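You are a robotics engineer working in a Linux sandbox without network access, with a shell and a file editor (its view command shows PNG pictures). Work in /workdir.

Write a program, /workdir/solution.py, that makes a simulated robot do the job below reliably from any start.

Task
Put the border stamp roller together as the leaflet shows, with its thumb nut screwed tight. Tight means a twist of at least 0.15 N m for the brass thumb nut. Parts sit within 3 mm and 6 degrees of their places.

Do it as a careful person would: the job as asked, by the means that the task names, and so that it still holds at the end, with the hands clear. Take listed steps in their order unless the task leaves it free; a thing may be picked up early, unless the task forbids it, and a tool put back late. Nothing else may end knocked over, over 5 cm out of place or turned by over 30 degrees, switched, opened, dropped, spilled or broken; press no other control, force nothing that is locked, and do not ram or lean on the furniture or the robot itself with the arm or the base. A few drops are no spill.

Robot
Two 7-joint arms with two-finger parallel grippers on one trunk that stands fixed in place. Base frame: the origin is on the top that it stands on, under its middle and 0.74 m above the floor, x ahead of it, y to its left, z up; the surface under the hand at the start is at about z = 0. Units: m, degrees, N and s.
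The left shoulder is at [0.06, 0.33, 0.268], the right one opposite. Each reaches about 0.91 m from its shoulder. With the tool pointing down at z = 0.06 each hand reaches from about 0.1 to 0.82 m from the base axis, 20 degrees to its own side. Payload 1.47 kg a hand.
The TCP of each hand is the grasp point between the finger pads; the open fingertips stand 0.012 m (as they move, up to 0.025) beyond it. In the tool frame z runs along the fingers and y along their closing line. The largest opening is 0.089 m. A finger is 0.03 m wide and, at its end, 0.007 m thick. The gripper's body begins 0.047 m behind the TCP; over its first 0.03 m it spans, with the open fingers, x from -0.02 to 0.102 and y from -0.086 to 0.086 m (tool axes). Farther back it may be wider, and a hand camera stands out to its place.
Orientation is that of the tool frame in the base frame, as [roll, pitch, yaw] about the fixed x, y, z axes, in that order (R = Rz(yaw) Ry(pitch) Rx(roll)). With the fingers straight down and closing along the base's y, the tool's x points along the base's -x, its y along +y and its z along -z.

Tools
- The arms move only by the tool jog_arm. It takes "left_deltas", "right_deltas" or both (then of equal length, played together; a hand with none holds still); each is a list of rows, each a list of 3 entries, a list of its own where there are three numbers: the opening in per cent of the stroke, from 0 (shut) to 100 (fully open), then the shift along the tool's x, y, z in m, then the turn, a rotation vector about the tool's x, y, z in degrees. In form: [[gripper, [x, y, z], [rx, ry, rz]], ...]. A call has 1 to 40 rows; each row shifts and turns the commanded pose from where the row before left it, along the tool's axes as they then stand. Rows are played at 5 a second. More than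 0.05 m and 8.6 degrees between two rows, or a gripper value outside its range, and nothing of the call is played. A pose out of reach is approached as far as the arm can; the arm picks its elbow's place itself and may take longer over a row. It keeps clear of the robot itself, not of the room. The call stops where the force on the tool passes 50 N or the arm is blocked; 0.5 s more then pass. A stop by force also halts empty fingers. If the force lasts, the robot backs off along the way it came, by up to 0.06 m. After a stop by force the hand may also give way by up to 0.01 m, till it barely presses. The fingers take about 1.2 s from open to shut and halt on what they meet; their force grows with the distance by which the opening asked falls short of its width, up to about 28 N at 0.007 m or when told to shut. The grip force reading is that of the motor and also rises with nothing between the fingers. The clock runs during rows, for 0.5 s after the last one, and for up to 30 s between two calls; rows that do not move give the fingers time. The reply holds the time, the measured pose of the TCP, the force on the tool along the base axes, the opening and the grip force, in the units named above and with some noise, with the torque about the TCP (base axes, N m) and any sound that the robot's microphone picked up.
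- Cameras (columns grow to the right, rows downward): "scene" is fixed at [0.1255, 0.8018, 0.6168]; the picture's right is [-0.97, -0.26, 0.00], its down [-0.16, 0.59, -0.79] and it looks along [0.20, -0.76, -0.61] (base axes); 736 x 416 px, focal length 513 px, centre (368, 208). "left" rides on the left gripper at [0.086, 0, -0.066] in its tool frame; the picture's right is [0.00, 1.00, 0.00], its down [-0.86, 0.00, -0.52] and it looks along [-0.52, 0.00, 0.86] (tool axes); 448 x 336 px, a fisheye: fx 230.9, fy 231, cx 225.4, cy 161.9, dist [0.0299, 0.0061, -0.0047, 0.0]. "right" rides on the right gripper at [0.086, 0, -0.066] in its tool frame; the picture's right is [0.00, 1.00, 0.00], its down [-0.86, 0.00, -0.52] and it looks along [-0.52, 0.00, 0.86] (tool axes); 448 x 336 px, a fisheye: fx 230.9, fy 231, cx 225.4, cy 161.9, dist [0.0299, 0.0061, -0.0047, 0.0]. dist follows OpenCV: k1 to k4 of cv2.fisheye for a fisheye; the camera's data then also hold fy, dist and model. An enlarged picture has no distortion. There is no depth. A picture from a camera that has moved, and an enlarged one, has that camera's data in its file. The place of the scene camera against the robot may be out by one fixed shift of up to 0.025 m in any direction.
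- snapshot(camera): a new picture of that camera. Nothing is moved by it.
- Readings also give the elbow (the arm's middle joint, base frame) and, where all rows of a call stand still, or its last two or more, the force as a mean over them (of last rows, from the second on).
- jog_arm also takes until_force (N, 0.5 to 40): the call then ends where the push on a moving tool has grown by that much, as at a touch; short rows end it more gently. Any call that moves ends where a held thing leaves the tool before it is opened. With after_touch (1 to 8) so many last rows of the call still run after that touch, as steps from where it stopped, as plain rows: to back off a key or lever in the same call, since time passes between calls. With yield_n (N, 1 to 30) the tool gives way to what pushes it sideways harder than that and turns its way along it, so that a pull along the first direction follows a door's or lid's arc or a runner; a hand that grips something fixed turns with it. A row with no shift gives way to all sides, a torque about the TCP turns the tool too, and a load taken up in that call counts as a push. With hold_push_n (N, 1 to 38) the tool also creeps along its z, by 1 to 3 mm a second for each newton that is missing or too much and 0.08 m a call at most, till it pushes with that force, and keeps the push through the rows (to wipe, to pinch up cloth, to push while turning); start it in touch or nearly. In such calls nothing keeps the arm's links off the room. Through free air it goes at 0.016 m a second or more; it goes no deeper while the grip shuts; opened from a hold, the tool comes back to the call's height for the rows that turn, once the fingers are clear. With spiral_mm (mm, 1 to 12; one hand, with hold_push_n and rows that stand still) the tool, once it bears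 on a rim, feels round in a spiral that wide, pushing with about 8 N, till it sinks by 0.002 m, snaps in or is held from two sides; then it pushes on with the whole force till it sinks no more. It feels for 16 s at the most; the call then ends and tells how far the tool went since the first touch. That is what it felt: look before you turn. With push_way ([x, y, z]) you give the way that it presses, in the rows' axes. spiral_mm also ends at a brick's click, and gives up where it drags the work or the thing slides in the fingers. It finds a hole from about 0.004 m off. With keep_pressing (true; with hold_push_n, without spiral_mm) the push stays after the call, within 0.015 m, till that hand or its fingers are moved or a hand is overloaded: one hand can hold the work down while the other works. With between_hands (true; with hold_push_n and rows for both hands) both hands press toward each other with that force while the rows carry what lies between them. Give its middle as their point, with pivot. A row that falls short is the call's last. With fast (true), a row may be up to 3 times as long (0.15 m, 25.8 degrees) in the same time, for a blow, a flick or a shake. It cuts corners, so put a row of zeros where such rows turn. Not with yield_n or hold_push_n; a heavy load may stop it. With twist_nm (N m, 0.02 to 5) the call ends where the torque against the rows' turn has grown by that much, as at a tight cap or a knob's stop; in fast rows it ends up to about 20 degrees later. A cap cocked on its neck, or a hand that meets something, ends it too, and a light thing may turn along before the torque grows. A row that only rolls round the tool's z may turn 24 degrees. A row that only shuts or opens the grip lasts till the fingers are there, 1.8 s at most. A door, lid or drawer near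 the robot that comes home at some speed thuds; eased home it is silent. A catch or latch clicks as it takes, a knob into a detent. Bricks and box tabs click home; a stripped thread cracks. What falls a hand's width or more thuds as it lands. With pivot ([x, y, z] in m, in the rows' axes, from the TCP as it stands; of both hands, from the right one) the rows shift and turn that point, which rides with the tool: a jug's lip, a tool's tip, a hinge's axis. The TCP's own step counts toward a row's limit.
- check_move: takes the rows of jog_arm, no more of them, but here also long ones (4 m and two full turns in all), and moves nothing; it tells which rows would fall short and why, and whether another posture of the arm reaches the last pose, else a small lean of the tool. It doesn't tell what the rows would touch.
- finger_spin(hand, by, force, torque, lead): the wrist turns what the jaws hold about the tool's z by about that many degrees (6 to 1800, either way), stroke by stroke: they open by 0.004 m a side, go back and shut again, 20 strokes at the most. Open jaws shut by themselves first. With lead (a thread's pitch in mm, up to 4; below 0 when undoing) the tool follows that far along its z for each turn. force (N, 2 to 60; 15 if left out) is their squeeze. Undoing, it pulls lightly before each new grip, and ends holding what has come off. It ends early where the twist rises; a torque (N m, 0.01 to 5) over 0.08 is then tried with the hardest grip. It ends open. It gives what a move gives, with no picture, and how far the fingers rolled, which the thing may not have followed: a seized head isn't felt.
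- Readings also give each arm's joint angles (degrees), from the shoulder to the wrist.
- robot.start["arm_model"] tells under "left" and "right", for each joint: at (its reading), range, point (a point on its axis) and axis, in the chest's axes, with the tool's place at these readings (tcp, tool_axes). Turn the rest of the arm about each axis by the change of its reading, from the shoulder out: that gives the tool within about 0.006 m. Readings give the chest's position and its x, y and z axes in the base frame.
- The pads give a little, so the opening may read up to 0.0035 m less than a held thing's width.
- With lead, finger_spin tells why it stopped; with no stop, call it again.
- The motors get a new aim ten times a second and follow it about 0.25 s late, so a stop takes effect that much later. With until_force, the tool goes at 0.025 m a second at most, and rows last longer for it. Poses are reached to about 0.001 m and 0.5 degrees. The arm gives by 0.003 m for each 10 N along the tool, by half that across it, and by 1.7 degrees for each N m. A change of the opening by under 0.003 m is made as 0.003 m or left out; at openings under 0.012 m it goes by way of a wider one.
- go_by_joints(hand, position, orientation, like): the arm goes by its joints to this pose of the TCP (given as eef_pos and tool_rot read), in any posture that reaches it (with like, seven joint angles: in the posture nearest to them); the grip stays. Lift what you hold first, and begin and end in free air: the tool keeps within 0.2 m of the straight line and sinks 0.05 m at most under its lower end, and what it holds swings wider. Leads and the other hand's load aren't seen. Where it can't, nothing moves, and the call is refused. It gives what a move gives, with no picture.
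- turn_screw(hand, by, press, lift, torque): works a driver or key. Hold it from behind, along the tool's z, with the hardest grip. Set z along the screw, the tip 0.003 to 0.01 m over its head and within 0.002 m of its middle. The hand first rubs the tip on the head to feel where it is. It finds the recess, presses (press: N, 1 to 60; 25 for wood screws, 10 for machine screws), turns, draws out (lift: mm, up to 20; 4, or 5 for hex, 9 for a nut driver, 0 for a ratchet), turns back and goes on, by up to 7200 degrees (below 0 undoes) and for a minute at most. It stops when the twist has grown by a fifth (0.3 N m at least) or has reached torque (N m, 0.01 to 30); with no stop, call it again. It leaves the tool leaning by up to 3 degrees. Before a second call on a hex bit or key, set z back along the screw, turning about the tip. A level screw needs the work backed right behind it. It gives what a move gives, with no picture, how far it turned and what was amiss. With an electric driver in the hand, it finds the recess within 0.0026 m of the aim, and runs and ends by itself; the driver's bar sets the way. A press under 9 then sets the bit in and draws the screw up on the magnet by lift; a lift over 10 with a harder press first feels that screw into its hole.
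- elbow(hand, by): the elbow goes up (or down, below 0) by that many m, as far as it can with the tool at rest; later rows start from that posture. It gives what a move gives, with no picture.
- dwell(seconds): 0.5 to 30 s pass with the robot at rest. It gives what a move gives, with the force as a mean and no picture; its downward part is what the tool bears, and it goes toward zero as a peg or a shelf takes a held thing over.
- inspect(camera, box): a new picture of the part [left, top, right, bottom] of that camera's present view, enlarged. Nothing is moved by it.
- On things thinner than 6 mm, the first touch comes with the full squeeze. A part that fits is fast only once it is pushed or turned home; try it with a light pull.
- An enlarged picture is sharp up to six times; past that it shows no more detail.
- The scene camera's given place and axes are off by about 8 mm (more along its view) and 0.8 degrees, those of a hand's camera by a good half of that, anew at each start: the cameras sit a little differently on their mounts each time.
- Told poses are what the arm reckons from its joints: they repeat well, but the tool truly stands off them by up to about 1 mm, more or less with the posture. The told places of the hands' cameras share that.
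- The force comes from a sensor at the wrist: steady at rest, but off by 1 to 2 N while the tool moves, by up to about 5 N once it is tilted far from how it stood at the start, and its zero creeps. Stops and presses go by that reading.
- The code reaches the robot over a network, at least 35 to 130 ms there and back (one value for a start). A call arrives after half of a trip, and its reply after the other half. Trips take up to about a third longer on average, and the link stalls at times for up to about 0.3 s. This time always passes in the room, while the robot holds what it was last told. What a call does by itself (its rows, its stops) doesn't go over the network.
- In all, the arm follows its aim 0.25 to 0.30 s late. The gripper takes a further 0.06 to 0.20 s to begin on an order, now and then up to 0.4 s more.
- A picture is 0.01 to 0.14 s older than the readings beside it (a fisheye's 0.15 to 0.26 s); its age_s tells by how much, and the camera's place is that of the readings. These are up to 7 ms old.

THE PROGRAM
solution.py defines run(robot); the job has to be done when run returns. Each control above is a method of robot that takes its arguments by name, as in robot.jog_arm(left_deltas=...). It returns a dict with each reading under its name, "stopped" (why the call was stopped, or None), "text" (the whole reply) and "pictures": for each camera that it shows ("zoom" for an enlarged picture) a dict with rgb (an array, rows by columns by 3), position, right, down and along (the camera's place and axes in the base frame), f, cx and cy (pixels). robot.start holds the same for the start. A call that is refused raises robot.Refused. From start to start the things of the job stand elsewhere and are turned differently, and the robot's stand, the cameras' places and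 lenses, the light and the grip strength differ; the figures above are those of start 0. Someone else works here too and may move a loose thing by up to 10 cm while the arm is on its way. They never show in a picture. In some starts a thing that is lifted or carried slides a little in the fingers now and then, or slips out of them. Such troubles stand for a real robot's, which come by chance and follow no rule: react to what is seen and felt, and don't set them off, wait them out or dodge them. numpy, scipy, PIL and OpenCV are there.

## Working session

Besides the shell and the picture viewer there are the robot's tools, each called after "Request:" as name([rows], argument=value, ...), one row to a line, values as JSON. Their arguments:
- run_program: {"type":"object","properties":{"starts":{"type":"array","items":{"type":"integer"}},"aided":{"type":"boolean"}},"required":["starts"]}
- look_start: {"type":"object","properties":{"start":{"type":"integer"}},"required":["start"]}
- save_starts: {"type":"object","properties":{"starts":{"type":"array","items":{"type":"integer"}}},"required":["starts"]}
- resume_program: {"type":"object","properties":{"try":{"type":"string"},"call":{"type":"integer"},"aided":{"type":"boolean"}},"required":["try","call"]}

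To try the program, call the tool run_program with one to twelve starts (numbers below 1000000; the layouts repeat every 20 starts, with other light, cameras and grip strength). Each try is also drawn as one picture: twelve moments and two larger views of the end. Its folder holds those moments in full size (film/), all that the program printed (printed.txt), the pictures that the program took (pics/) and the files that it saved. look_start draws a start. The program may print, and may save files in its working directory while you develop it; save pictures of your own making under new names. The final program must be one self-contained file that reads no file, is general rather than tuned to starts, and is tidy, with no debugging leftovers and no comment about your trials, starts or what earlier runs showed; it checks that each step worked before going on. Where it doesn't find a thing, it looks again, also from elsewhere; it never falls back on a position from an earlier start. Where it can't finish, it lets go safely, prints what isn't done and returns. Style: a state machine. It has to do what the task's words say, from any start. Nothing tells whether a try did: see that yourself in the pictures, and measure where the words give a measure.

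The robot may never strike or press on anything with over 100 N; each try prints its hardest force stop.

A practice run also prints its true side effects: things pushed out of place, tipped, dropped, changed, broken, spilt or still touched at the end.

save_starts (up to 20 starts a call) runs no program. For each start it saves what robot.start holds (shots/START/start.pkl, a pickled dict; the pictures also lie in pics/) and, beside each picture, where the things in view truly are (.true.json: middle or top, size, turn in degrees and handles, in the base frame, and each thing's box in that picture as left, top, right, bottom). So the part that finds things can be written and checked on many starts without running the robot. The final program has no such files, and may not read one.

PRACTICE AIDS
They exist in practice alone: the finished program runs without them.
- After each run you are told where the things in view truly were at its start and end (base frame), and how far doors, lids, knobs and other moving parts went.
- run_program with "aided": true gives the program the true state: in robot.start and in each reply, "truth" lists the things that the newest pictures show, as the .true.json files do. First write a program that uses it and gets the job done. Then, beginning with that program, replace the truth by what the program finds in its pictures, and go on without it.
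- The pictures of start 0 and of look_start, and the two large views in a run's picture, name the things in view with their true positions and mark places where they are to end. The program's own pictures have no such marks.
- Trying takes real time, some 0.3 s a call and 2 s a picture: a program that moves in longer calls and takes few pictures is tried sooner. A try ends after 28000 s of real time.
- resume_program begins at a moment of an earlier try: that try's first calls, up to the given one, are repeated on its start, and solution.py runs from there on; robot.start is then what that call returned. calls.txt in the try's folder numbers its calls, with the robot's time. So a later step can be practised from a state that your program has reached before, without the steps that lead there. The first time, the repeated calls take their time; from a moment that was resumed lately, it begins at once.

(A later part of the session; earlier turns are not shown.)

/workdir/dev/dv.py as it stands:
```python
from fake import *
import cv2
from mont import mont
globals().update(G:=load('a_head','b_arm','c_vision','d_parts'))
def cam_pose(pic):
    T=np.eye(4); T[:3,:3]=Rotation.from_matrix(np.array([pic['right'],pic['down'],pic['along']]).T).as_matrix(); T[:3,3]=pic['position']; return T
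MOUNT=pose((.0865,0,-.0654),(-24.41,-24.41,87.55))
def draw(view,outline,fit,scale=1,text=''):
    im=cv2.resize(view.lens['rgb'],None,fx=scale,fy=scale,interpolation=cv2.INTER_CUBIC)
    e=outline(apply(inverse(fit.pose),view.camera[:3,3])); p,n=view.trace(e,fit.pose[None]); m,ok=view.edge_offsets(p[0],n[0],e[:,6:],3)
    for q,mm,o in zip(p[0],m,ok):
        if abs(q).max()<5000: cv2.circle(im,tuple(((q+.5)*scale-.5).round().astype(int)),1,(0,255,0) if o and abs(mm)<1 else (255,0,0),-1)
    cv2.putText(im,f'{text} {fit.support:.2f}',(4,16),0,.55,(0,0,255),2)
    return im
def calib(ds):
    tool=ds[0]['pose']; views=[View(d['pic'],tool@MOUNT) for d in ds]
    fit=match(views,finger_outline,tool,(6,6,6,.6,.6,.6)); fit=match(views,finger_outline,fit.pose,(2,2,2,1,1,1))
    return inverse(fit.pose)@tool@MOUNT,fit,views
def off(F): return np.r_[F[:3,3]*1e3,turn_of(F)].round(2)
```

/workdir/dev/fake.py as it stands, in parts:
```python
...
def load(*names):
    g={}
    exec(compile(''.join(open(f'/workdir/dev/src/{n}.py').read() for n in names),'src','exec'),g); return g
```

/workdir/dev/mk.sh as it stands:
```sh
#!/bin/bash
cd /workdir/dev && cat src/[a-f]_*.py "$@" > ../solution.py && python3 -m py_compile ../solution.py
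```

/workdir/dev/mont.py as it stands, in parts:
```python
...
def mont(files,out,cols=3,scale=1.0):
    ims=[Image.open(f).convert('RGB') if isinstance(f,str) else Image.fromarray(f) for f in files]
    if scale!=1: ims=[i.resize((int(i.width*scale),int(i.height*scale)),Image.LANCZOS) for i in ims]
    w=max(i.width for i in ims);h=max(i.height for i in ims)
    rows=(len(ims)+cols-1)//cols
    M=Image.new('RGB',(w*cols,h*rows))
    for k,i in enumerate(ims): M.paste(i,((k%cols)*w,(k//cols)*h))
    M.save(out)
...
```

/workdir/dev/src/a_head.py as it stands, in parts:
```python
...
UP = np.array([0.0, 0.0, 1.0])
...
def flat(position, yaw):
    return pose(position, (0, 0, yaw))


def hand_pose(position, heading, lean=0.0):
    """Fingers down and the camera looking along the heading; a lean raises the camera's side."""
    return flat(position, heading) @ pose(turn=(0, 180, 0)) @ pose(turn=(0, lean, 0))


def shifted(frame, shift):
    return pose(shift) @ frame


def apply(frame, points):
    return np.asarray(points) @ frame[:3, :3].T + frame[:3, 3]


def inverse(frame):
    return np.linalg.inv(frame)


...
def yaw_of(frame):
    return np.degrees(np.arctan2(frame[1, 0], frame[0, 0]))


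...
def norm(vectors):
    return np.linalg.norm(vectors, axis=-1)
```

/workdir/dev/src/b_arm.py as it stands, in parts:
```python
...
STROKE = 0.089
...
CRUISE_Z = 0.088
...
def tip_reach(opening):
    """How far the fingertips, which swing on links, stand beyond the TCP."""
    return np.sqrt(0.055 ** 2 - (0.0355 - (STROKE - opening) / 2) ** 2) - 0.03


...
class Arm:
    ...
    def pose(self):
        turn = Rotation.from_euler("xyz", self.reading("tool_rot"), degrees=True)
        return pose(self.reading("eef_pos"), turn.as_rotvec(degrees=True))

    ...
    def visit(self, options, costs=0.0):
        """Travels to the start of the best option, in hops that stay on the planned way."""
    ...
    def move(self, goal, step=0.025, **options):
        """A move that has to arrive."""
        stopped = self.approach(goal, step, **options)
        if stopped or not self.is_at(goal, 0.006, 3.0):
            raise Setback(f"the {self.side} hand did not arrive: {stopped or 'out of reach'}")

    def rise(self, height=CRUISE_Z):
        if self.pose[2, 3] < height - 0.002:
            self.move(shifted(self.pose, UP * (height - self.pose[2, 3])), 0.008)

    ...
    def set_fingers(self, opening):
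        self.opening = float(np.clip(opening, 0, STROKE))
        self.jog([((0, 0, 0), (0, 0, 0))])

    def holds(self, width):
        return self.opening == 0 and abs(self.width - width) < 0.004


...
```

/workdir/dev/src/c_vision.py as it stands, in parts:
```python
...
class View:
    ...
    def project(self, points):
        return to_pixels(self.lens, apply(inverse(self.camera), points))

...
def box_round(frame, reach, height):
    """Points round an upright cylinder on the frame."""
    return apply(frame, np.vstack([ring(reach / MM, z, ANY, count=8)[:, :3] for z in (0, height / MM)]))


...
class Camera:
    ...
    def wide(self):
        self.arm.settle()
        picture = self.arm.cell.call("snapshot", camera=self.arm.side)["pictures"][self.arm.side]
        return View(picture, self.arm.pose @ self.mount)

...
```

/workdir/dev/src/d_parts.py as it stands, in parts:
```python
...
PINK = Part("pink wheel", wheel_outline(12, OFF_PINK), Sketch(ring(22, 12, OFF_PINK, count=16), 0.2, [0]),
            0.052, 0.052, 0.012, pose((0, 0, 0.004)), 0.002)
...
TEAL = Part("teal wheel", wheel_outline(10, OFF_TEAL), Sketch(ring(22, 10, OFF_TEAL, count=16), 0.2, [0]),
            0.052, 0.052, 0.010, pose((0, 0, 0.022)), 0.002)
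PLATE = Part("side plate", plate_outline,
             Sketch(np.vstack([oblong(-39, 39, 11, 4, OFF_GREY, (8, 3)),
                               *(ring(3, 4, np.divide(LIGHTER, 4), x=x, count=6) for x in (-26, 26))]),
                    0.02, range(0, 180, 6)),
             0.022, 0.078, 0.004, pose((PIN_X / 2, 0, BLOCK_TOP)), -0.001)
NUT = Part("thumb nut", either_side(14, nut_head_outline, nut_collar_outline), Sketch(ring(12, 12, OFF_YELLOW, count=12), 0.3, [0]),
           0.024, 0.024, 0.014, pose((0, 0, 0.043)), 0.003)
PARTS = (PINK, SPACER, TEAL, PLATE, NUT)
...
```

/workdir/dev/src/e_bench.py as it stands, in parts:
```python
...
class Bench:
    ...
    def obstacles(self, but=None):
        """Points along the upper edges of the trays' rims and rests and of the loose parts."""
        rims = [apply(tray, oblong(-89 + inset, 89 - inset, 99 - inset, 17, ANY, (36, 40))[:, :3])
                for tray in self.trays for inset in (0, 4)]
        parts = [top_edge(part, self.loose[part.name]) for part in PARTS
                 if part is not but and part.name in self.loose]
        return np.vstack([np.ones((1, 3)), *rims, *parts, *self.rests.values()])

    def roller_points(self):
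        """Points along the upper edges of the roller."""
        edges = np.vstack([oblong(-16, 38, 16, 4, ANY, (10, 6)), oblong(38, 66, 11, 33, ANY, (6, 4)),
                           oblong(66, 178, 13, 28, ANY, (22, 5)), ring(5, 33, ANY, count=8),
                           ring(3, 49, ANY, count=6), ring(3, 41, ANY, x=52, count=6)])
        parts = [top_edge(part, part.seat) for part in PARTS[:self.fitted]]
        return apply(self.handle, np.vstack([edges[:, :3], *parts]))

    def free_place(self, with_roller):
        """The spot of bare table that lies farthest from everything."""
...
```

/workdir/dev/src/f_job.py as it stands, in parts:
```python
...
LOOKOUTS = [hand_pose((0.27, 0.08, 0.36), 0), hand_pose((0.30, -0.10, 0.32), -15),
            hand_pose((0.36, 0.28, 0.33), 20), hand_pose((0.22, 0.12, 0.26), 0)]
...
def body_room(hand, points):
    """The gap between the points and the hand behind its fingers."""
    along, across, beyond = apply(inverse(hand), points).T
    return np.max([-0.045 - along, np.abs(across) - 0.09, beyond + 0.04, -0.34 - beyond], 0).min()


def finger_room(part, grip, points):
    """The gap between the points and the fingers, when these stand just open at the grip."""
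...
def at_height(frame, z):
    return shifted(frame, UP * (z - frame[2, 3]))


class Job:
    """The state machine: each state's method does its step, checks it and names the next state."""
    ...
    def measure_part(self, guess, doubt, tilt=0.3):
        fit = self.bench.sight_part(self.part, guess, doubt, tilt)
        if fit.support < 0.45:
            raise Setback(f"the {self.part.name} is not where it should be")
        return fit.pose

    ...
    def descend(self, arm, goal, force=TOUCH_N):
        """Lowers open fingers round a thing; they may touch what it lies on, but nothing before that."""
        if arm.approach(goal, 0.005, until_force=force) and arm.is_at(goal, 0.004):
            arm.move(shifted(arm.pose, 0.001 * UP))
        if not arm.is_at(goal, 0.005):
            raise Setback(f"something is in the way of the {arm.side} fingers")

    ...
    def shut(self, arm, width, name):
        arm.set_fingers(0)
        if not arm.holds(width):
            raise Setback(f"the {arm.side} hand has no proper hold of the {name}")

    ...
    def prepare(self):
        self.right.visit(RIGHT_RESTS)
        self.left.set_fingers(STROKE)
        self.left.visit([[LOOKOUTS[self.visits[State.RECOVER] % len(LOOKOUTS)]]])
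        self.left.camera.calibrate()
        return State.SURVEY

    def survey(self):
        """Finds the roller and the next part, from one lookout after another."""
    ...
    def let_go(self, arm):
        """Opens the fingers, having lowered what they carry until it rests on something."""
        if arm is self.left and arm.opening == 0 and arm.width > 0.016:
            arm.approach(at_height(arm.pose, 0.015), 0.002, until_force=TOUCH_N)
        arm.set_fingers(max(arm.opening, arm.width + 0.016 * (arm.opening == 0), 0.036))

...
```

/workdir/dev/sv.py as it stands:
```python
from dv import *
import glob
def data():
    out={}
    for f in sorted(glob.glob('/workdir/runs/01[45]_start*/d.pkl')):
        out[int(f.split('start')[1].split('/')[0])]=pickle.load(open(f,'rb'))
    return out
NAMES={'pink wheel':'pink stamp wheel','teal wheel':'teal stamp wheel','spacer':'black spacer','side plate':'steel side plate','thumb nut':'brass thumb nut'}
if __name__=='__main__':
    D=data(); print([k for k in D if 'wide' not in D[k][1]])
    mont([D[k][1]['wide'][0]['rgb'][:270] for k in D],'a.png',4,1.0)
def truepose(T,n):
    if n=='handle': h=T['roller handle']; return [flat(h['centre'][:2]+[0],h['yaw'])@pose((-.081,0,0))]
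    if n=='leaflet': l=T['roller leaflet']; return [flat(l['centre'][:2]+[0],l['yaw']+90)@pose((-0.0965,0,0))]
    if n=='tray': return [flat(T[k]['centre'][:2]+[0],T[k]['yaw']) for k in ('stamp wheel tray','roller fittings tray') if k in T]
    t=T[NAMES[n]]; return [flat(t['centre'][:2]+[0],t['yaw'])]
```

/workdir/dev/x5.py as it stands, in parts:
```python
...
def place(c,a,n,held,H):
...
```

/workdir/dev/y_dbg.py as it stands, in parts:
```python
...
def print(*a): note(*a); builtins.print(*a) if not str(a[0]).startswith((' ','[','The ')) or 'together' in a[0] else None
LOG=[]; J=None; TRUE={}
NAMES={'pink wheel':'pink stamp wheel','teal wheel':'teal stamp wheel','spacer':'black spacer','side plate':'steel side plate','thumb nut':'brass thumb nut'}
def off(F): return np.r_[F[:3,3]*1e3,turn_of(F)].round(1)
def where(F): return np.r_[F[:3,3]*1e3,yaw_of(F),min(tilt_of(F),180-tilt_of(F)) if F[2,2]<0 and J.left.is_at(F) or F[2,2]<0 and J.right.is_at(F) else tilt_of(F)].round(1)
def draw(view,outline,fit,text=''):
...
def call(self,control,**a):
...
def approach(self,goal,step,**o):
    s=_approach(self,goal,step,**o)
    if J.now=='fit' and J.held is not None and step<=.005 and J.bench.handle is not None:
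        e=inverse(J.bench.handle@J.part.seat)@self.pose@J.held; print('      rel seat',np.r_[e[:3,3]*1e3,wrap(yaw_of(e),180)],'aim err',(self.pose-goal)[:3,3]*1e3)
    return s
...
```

View /workdir/dev/a.png

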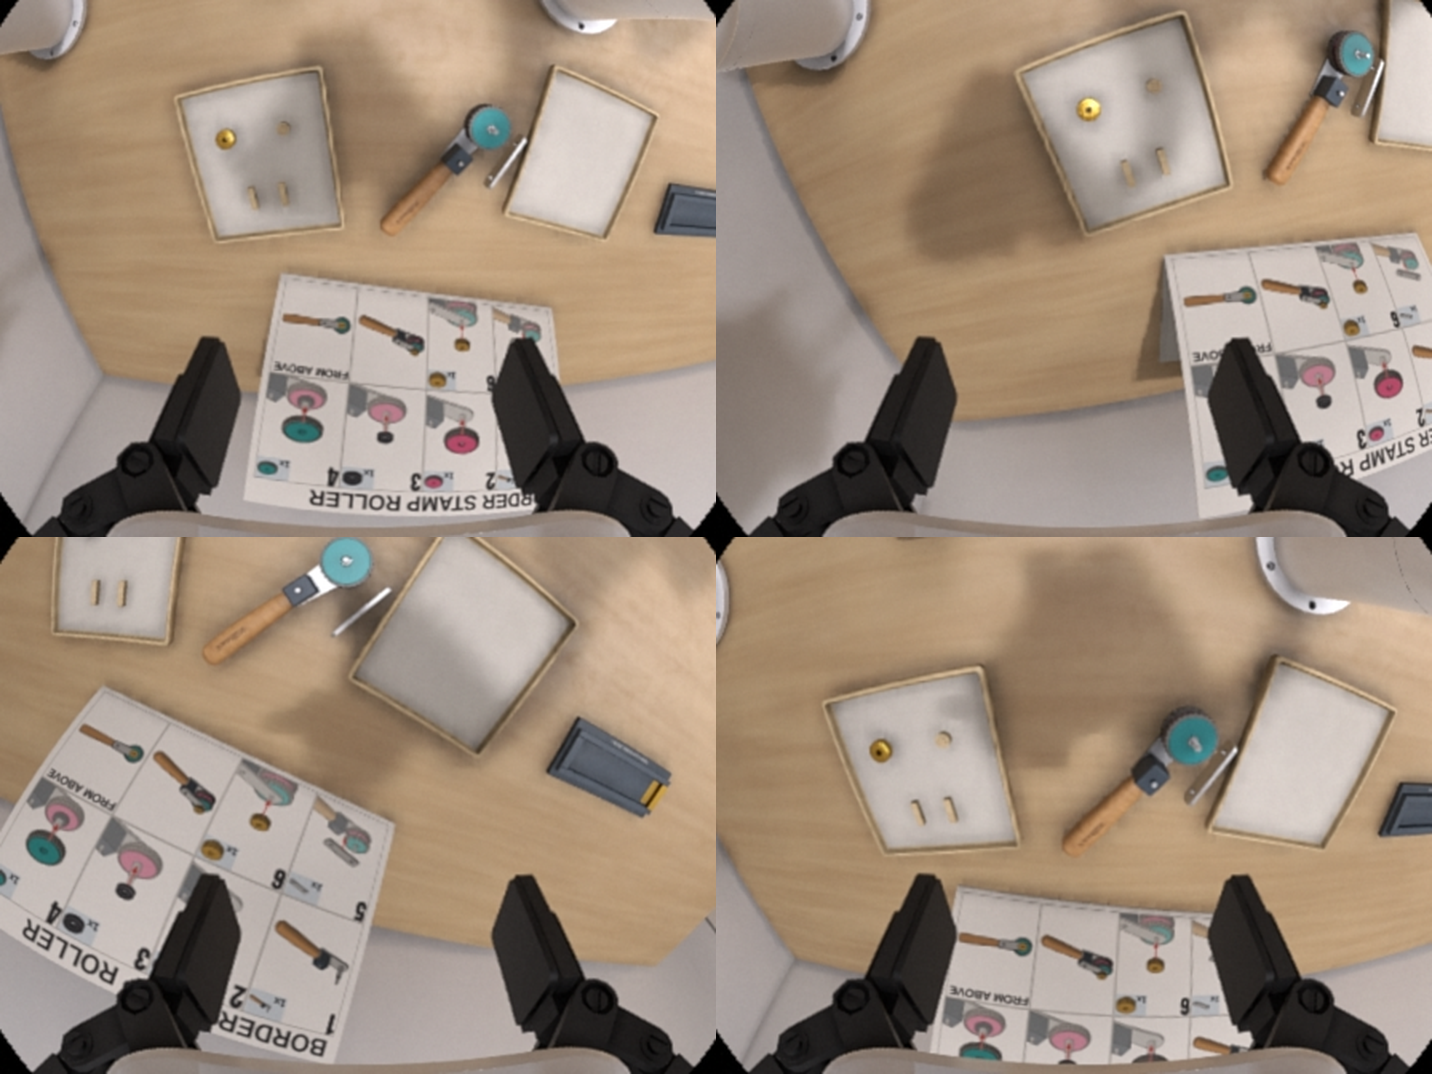

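```bash
cd /workdir/dev; cp -r src src_021; cat > x_tumble.py <<'E'

Job.part=property(lambda self: self._part)
def tumble(self,part,rng):
    self._part=part; arm,b=self.left,self.bench; place=b.loose[part.name]; pts=np.vstack([b.obstacles(but=part),b.roller_points()])
    w=part.length
    hs=yaw_of(place)+(np.array([90,270]) if part is PLATE else np.arange(0,360,30))
    def G(place,h): return hand_pose(place[:3,3]+UP*(0.002 if part in(PINK,TEAL,NUT) else -0.001),h,-15)@pose((0,0,-tip_reach(w)))
    room=[finger_room(part._replace(width=w),G(place,h),pts) for h in hs]
    k=arm.visit([[at_height(G(place,h),CRUISE_Z+.02),G(place,h)] for h in hs],[20*np.clip(1-r/.008,0,None)**2 for r in room])
    arm.set_fingers(w+.012); place=self.measure_part(place,(8,8,6)); g=G(place,hs[k]); arm.move(at_height(g,CRUISE_Z)); self.descend(arm,g); self.shut(arm,w,part.name)
    arm.move(shifted(g,.012*UP),.004); arm.rise(.11)
    mode=rng.choice(['free','outer','inner'],p=[.5,.25,.25]); ways=[]
    for _ in range(400):
        if mode=='free': p=np.array([rng.uniform(.15,.42),rng.uniform(-.2,.45),0]); h=rng.uniform(0,360); lean=68
        else:
            t=b.trays[rng.integers(2)]; a=rng.integers(4)*90; half=(.09,.1)[a//90%2]; d=part.height/2+rng.uniform(.003,.008)
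            p=apply(t@flat((0,0,0),a),(half+d if mode=='outer' else half-.006-d,rng.uniform(-.05,.05),0)); h=yaw_of(t)+a+(0 if mode=='outer' else 180)+rng.uniform(-8,8); lean=55
        hand=hand_pose(p+UP*max(.024,part.width/2+.008),h,lean)
        others=np.vstack([b.roller_points(),*[apply(b.loose[q.name],[[0,0,.02]]) for q in PARTS if q is not part],*b.rests.values()])
        if body_room(hand,pts)>-.008 and norm((others-p)[:,:2]).min()>.055 and (mode!='free' or norm((pts-p)[:,:2]).min()>w/2+.012) and apply(inverse(self.cell.leaflet_foot),p)[0]<-.05: ways.append(hand)
        if len(ways)>=12: break
    if not ways: ways=[hand_pose(b.free_place(True)+UP*.03,h,55) for h in range(0,360,30)]
    k=arm.visit([[at_height(h,.11),h] for h in ways]); print(' tumble',part.name,mode,where(ways[k]))
    arm.approach(at_height(arm.pose,.012),.002,until_force=3); arm.set_fingers(w+.012); self.cell.call('dwell',seconds=.6)
    b.loose[part.name]=flat(arm.pose[:3,3],0)
    arm.move(arm.pose@pose((0,0,-.045)),.008); arm.rise(.12)
def run(robot):
    global J
    LOG.clear(); TRUE.clear(); J=self=Job(robot); self._part=PINK; self.prepare(); self.survey(); b=self.bench
    rng=np.random.default_rng(int(abs(b.handle[0,3])*1e7))
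    for part in PARTS:
        try: tumble(self,part,rng)
        except Setback as e:
            print(' fail',part.name,e); self.let_go(self.left); self.left.rise(.12)
    self.left.set_fingers(STROKE); out=dict(wide=[],hover=[],handle=b.handle,trays=b.trays,leaflet=self.cell.leaflet_foot); cam=self.left.camera
    def zoom(part):
        c=np.array(TRUE[NAMES[part.name]]['centre']); spot=flat(np.r_[c[:2]+rng.uniform(-.003,.003,2),.018],0); reach=part.length/2+.008
        v=cam.zoom(box_round(shifted(spot,-UP*.018),reach,part.width+.012)); return dict(name=part.name,pic=v.lens,camera=v.camera,spot=spot,truth=dict(TRUE[NAMES[part.name]]))
    for L in LOOKOUTS:
        self.left.visit([[L]]); v=cam.wide(); zs=[]
        for part in PARTS:
            if v.holds(v.project(np.array(TRUE[NAMES[part.name]]['centre'])),15): zs.append(zoom(part))
        out['wide'].append(dict(pic=v.lens,camera=v.camera,zooms=zs,truth=dict(TRUE)))
    for part in PARTS:
        t=TRUE[NAMES[part.name]]
        if 40<t['tilt']<140:
            for a in (0,90):
                try:
                    self.left.visit([[hand_pose((*t['centre'][:2],CRUISE_Z+.01),t['yaw']+a+s)] for s in (0,180)]); out['hover'].append(zoom(part))
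                except Setback as e: print(' nohover',e)
    builtins.print([(p.name,TRUE[NAMES[p.name]]['tilt']) for p in PARTS])
    pickle.dump(out,open('tum.pkl','wb'))
E
./mk.sh y_dbg.py x_tumble.py
```

```text
(no output)
```

Request:
run_program(starts=[64,65], aided=true)

```text
start 64: the program ran to its end; ended at 263 s after 200 calls; force stops 0; side effects: none; picture: runs/022_start64/film.png
truly, at the start (base frame, m): roller handle middle [0.341, 0.151, 0.025], turned -55.0 degrees; pink stamp wheel middle [0.364, 0.376, 0.012], turned -100.0 degrees; black spacer middle [0.302, -0.117, 0.017], turned -62.0 degrees; teal stamp wheel middle [0.29, 0.435, 0.011], turned -100.0 degrees; steel side plate middle [0.389, -0.11, 0.016], turned -62.0 degrees; brass thumb nut middle [0.335, -0.179, 0.013], turned -62.0 degrees; roller fittings tray middle [0.35, -0.131, 0.009], turned -62.0 degrees; roller leaflet middle [0.605, 0.097, 0.133], turned -89.0 degrees; stamp wheel tray middle [0.326, 0.408, 0.008], turned -100.0 degrees
truly, at the end (base frame, m): roller handle middle [0.341, 0.151, 0.025], turned -55.0 degrees; pink stamp wheel middle [0.179, 0.029, 0.026], turned 89.0 degrees; black spacer middle [0.138, 0.189, 0.003], turned -78.0 degrees; teal stamp wheel middle [0.143, -0.184, 0.026], turned 99.0 degrees; steel side plate middle [0.403, 0.191, 0.011], turned -28.0 degrees; brass thumb nut middle [0.24, 0.064, 0.011], turned -129.0 degrees; roller fittings tray middle [0.35, -0.132, 0.009], turned -62.0 degrees; roller leaflet middle [0.605, 0.097, 0.133], turned -89.0 degrees; stamp wheel tray middle [0.326, 0.412, 0.008], turned -100.0 degrees
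[('pink wheel', 90), ('spacer', 180), ('teal wheel', 90), ('side plate', 90), ('thumb nut', 90)]

start 65: the program ran to its end; ended at 277 s after 210 calls; force stops 0; side effects: none; picture: runs/022_start65/film.png
truly, at the start (base frame, m): roller handle middle [0.272, 0.074, 0.025], turned 10.0 degrees; pink stamp wheel middle [0.307, 0.282, 0.012], turned -80.0 degrees; black spacer middle [0.224, -0.218, 0.017], turned -68.0 degrees; teal stamp wheel middle [0.219, 0.312, 0.011], turned -80.0 degrees; steel side plate middle [0.312, -0.22, 0.016], turned -68.0 degrees; brass thumb nut middle [0.251, -0.283, 0.013], turned -68.0 degrees; roller leaflet middle [0.518, -0.059, 0.133], turned -89.0 degrees; roller fittings tray middle [0.27, -0.237, 0.009], turned -68.0 degrees
truly, at the end (base frame, m): roller handle middle [0.272, 0.074, 0.025], turned 11.0 degrees; pink stamp wheel middle [0.387, 0.055, 0.006], turned 103.0 degrees; black spacer middle [0.255, 0.365, 0.009], turned 178.0 degrees; teal stamp wheel middle [0.327, 0.303, 0.011], turned 138.0 degrees; steel side plate middle [0.29, 0.013, 0.002], turned 150.0 degrees; brass thumb nut middle [0.196, 0.442, 0.011], turned -114.0 degrees; iron type holder middle [0.29, 0.54, 0.011], turned -90.0 degrees; stamp wheel tray middle [0.262, 0.3, 0.008], turned -80.0 degrees
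[('pink wheel', 180), ('spacer', 0), ('teal wheel', 0), ('side plate', 0), ('thumb nut', 90)]
```

```bash
cd /workdir/dev; sed -i 's/+rng.uniform(-8,8); lean=55/+rng.uniform(-25,25); lean=rng.choice([62,68])/; s/p=\[.5,.25,.25\]/p=[.4,.3,.3]/; s/body_room(hand,pts)>-.008/body_room(hand,pts)>-.012/' x_tumble.py; ./mk.sh y_dbg.py x_tumble.py
```

```text
(no output)
```

Request:
run_program(starts=[66,67,68,69,70,71], aided=true)

```text
start 66: the program ran to its end; ended at 261 s after 209 calls; force stops 0; side effects: none; picture: runs/023_start66/film.png
truly, at the start (base frame, m): roller handle middle [0.337, 0.193, 0.025], turned -153.0 degrees; pink stamp wheel middle [0.41, 0.341, 0.012], turned -99.0 degrees; black spacer middle [0.248, -0.066, 0.017], turned -69.0 degrees; teal stamp wheel middle [0.336, 0.399, 0.011], turned -99.0 degrees; steel side plate middle [0.336, -0.07, 0.016], turned -69.0 degrees; brass thumb nut middle [0.274, -0.131, 0.013], turned -69.0 degrees; roller fittings tray middle [0.294, -0.086, 0.009], turned -69.0 degrees; stamp wheel tray middle [0.372, 0.373, 0.008], turned -99.0 degrees; roller leaflet middle [0.6, 0.158, 0.133], turned -89.0 degrees
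truly, at the end (base frame, m): roller handle middle [0.337, 0.193, 0.025], turned -153.0 degrees; pink stamp wheel middle [0.163, 0.014, 0.026], turned 73.0 degrees; black spacer middle [0.3, 0.39, 0.009], turned 26.0 degrees; teal stamp wheel middle [0.369, 0.347, 0.011], turned -98.0 degrees; steel side plate middle [0.351, 0.267, 0.002], turned -14.0 degrees; brass thumb nut middle [0.41, -0.061, 0.011], turned -23.0 degrees; roller fittings tray middle [0.291, -0.086, 0.009], turned -68.0 degrees; roller leaflet middle [0.6, 0.158, 0.133], turned -89.0 degrees; stamp wheel tray middle [0.375, 0.373, 0.008], turned -98.0 degrees
[('pink wheel', 90), ('spacer', 0), ('teal wheel', 0), ('side plate', 0), ('thumb nut', 90)]

start 67: the program ran to its end; ended at 225 s after 175 calls; force stops 0; side effects: none; picture: runs/023_start67/film.png
truly, at the start (base frame, m): roller handle middle [0.228, 0.053, 0.025], turned 25.0 degrees; pink stamp wheel middle [0.354, 0.273, 0.012], turned -100.0 degrees; black spacer middle [0.264, -0.135, 0.017], turned -89.0 degrees; teal stamp wheel middle [0.281, 0.331, 0.011], turned -100.0 degrees; steel side plate middle [0.345, -0.17, 0.016], turned -89.0 degrees; brass thumb nut middle [0.265, -0.205, 0.013], turned -89.0 degrees; roller leaflet middle [0.547, 0.112, 0.133], turned -91.0 degrees; roller fittings tray middle [0.3, -0.17, 0.009], turned -89.0 degrees; stamp wheel tray middle [0.317, 0.305, 0.008], turned -100.0 degrees
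truly, at the end (base frame, m): roller handle middle [0.228, 0.053, 0.025], turned 25.0 degrees; pink stamp wheel middle [0.304, -0.118, 0.012], turned -112.0 degrees; black spacer middle [0.322, -0.278, 0.003], turned 16.0 degrees; teal stamp wheel middle [0.316, 0.176, 0.005], turned 160.0 degrees; steel side plate middle [0.345, -0.164, 0.016], turned -90.0 degrees; brass thumb nut middle [0.3, 0.38, 0.013], turned -165.0 degrees; stamp wheel tray middle [0.317, 0.305, 0.008], turned -100.0 degrees; roller leaflet middle [0.547, 0.112, 0.133], turned -91.0 degrees; roller fittings tray middle [0.3, -0.169, 0.009], turned -89.0 degrees
[('pink wheel', 0), ('spacer', 0), ('teal wheel', 0), ('side plate', 0), ('thumb nut', 0)]

start 68: the program ran to its end; ended at 274 s after 205 calls; force stops 0; side effects: none; picture: runs/023_start68/film.png
truly, at the start (base frame, m): roller handle middle [0.351, 0.114, 0.025], turned 17.0 degrees; pink stamp wheel middle [0.399, 0.338, 0.012], turned -101.0 degrees; black spacer middle [0.252, -0.085, 0.017], turned -120.0 degrees; teal stamp wheel middle [0.327, 0.397, 0.011], turned -101.0 degrees; steel side plate middle [0.304, -0.155, 0.016], turned -120.0 degrees; brass thumb nut middle [0.217, -0.145, 0.013], turned -120.0 degrees; roller fittings tray middle [0.265, -0.133, 0.009], turned -120.0 degrees; roller leaflet middle [0.596, 0.147, 0.133], turned -90.0 degrees; stamp wheel tray middle [0.362, 0.37, 0.008], turned -101.0 degrees
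truly, at the end (base frame, m): roller handle middle [0.379, 0.165, 0.025], turned 23.0 degrees; pink stamp wheel middle [0.204, 0.054, 0.026], turned 55.0 degrees; black spacer middle [0.193, 0.407, 0.011], turned -165.0 degrees; teal stamp wheel middle [0.371, 0.407, 0.032], turned 16.0 degrees; steel side plate middle [0.211, -0.224, 0.013], turned 94.0 degrees; brass thumb nut middle [0.218, -0.146, 0.013], turned -120.0 degrees; stamp wheel tray middle [0.362, 0.37, 0.008], turned -101.0 degrees; iron type holder middle [0.34, 0.64, 0.011], turned -90.0 degrees; roller leaflet middle [0.596, 0.147, 0.133], turned -90.0 degrees
[('pink wheel', 90), ('spacer', 90), ('teal wheel', 90), ('side plate', 17), ('thumb nut', 0)]

start 69: the program ran to its end; ended at 244 s after 183 calls; force stops 0; side effects: none; picture: runs/023_start69/film.png
truly, at the start (base frame, m): roller handle middle [0.323, 0.201, 0.025], turned 33.0 degrees; pink stamp wheel middle [0.385, 0.397, 0.012], turned -91.0 degrees; black spacer middle [0.246, -0.023, 0.017], turned -99.0 degrees; teal stamp wheel middle [0.304, 0.443, 0.011], turned -91.0 degrees; steel side plate middle [0.319, -0.07, 0.016], turned -99.0 degrees; brass thumb nut middle [0.235, -0.092, 0.013], turned -99.0 degrees; stamp wheel tray middle [0.343, 0.422, 0.008], turned -91.0 degrees; roller fittings tray middle [0.275, -0.063, 0.009], turned -99.0 degrees; roller leaflet middle [0.607, 0.166, 0.133], turned -89.0 degrees; iron type holder middle [0.34, 0.64, 0.011], turned -90.0 degrees
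truly, at the end (base frame, m): roller handle middle [0.323, 0.201, 0.025], turned 33.0 degrees; pink stamp wheel middle [0.387, 0.424, 0.012], turned -116.0 degrees; black spacer middle [0.129, 0.302, 0.003], turned 25.0 degrees; teal stamp wheel middle [0.306, 0.388, 0.011], turned -94.0 degrees; steel side plate middle [0.35, 0.121, 0.002], turned 23.0 degrees; brass thumb nut middle [0.349, 0.031, 0.011], turned 85.0 degrees; roller fittings tray middle [0.275, -0.063, 0.009], turned -99.0 degrees; roller leaflet middle [0.607, 0.166, 0.133], turned -89.0 degrees; stamp wheel tray middle [0.35, 0.43, 0.008], turned -94.0 degrees
[('pink wheel', 0), ('spacer', 0), ('teal wheel', 0), ('side plate', 180), ('thumb nut', 90)]

start 70: the program ran to its end; ended at 170 s after 148 calls; force stops 0; side effects: none; picture: runs/023_start70/film.png
truly, at the start (base frame, m): roller handle middle [0.316, 0.088, 0.025], turned -29.0 degrees; pink stamp wheel middle [0.365, 0.274, 0.012], turned -90.0 degrees; black spacer middle [0.284, -0.097, 0.017], turned -82.0 degrees; teal stamp wheel middle [0.283, 0.319, 0.011], turned -90.0 degrees; steel side plate middle [0.368, -0.12, 0.016], turned -82.0 degrees; brass thumb nut middle [0.295, -0.166, 0.013], turned -82.0 degrees; roller leaflet middle [0.555, 0.074, 0.133], turned -91.0 degrees; roller fittings tray middle [0.324, -0.126, 0.009], turned -82.0 degrees; stamp wheel tray middle [0.323, 0.299, 0.008], turned -90.0 degrees
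truly, at the end (base frame, m): roller handle middle [0.316, 0.088, 0.025], turned -29.0 degrees; pink stamp wheel middle [0.34, 0.337, 0.012], turned -89.0 degrees; black spacer middle [0.364, 0.366, 0.009], turned 18.0 degrees; teal stamp wheel middle [0.283, 0.319, 0.011], turned -90.0 degrees; steel side plate middle [0.367, -0.115, 0.016], turned -82.0 degrees; brass thumb nut middle [0.266, 0.365, 0.016], turned 14.0 degrees; stamp wheel tray middle [0.323, 0.299, 0.008], turned -90.0 degrees; iron type holder middle [0.29, 0.59, 0.011], turned -90.0 degrees; roller leaflet middle [0.555, 0.074, 0.133], turned -91.0 degrees
[('pink wheel', 0), ('spacer', 0), ('teal wheel', 0), ('side plate', 0), ('thumb nut', 41)]

start 71: the program ran to its end; ended at 260 s after 191 calls; force stops 0; side effects: none; picture: runs/023_start71/film.png
truly, at the start (base frame, m): roller handle middle [0.27, 0.128, 0.025], turned -167.0 degrees; pink stamp wheel middle [0.314, 0.341, 0.012], turned -75.0 degrees; black spacer middle [0.201, -0.112, 0.017], turned -56.0 degrees; teal stamp wheel middle [0.223, 0.364, 0.011], turned -75.0 degrees; steel side plate middle [0.287, -0.097, 0.016], turned -56.0 degrees; brass thumb nut middle [0.24, -0.17, 0.013], turned -56.0 degrees; roller leaflet middle [0.5, 0.14, 0.133], turned -90.0 degrees; roller fittings tray middle [0.25, -0.122, 0.009], turned -56.0 degrees; stamp wheel tray middle [0.267, 0.355, 0.008], turned -75.0 degrees
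truly, at the end (base frame, m): roller handle middle [0.27, 0.128, 0.025], turned -167.0 degrees; pink stamp wheel middle [0.258, 0.221, 0.006], turned -105.0 degrees; black spacer middle [0.151, -0.187, 0.003], turned 153.0 degrees; teal stamp wheel middle [0.147, 0.348, 0.014], turned 145.0 degrees; steel side plate middle [0.319, -0.171, 0.014], turned 34.0 degrees; brass thumb nut middle [0.2, 0.303, 0.017], turned 134.0 degrees; stamp wheel tray middle [0.267, 0.355, 0.008], turned -75.0 degrees; roller leaflet middle [0.5, 0.14, 0.133], turned -90.0 degrees; iron type holder middle [0.24, 0.64, 0.011], turned -90.0 degrees; roller fittings tray middle [0.25, -0.122, 0.009], turned -56.0 degrees
[('pink wheel', 0), ('spacer', 0), ('teal wheel', 22), ('side plate', 37), ('thumb nut', 90)]
```

```bash
cd /workdir/dev; cat > tv.py <<'E'
from sv import *
def tum():
    return {int(f.split('start')[1].split('/')[0]):pickle.load(open(f,'rb')) for f in sorted(glob.glob('/workdir/runs/02[2-9]_start*/tum.pkl'))}
if __name__=='__main__':
    ims=[]
    for k,d in tum().items():
        for n in NAMES:
            zs=[z for w in d['wide'] for z in w['zooms'] if z['name']==n and 30<z['truth']['tilt']<150][:3]+[z for z in d['hover'] if z['name']==n]
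            if zs and (n!='thumb nut' or k in(64,70,71)) and (n!='pink wheel' or k==64):
                print(k,n,len(zs)); ims+=[cv2.resize(z['pic']['rgb'],(260,260)) for z in zs]+[np.zeros((260,260,3),np.uint8)]*(5-len(zs))
    mont(ims[:25],'a.png',5); mont(ims[25:],'b.png',5)
E
python3 tv.py
```

```text
64 pink wheel 4
64 teal wheel 2
64 side plate 5
64 thumb nut 5
68 teal wheel 5
68 spacer 4
70 thumb nut 5
71 side plate 3
71 thumb nut 3
```

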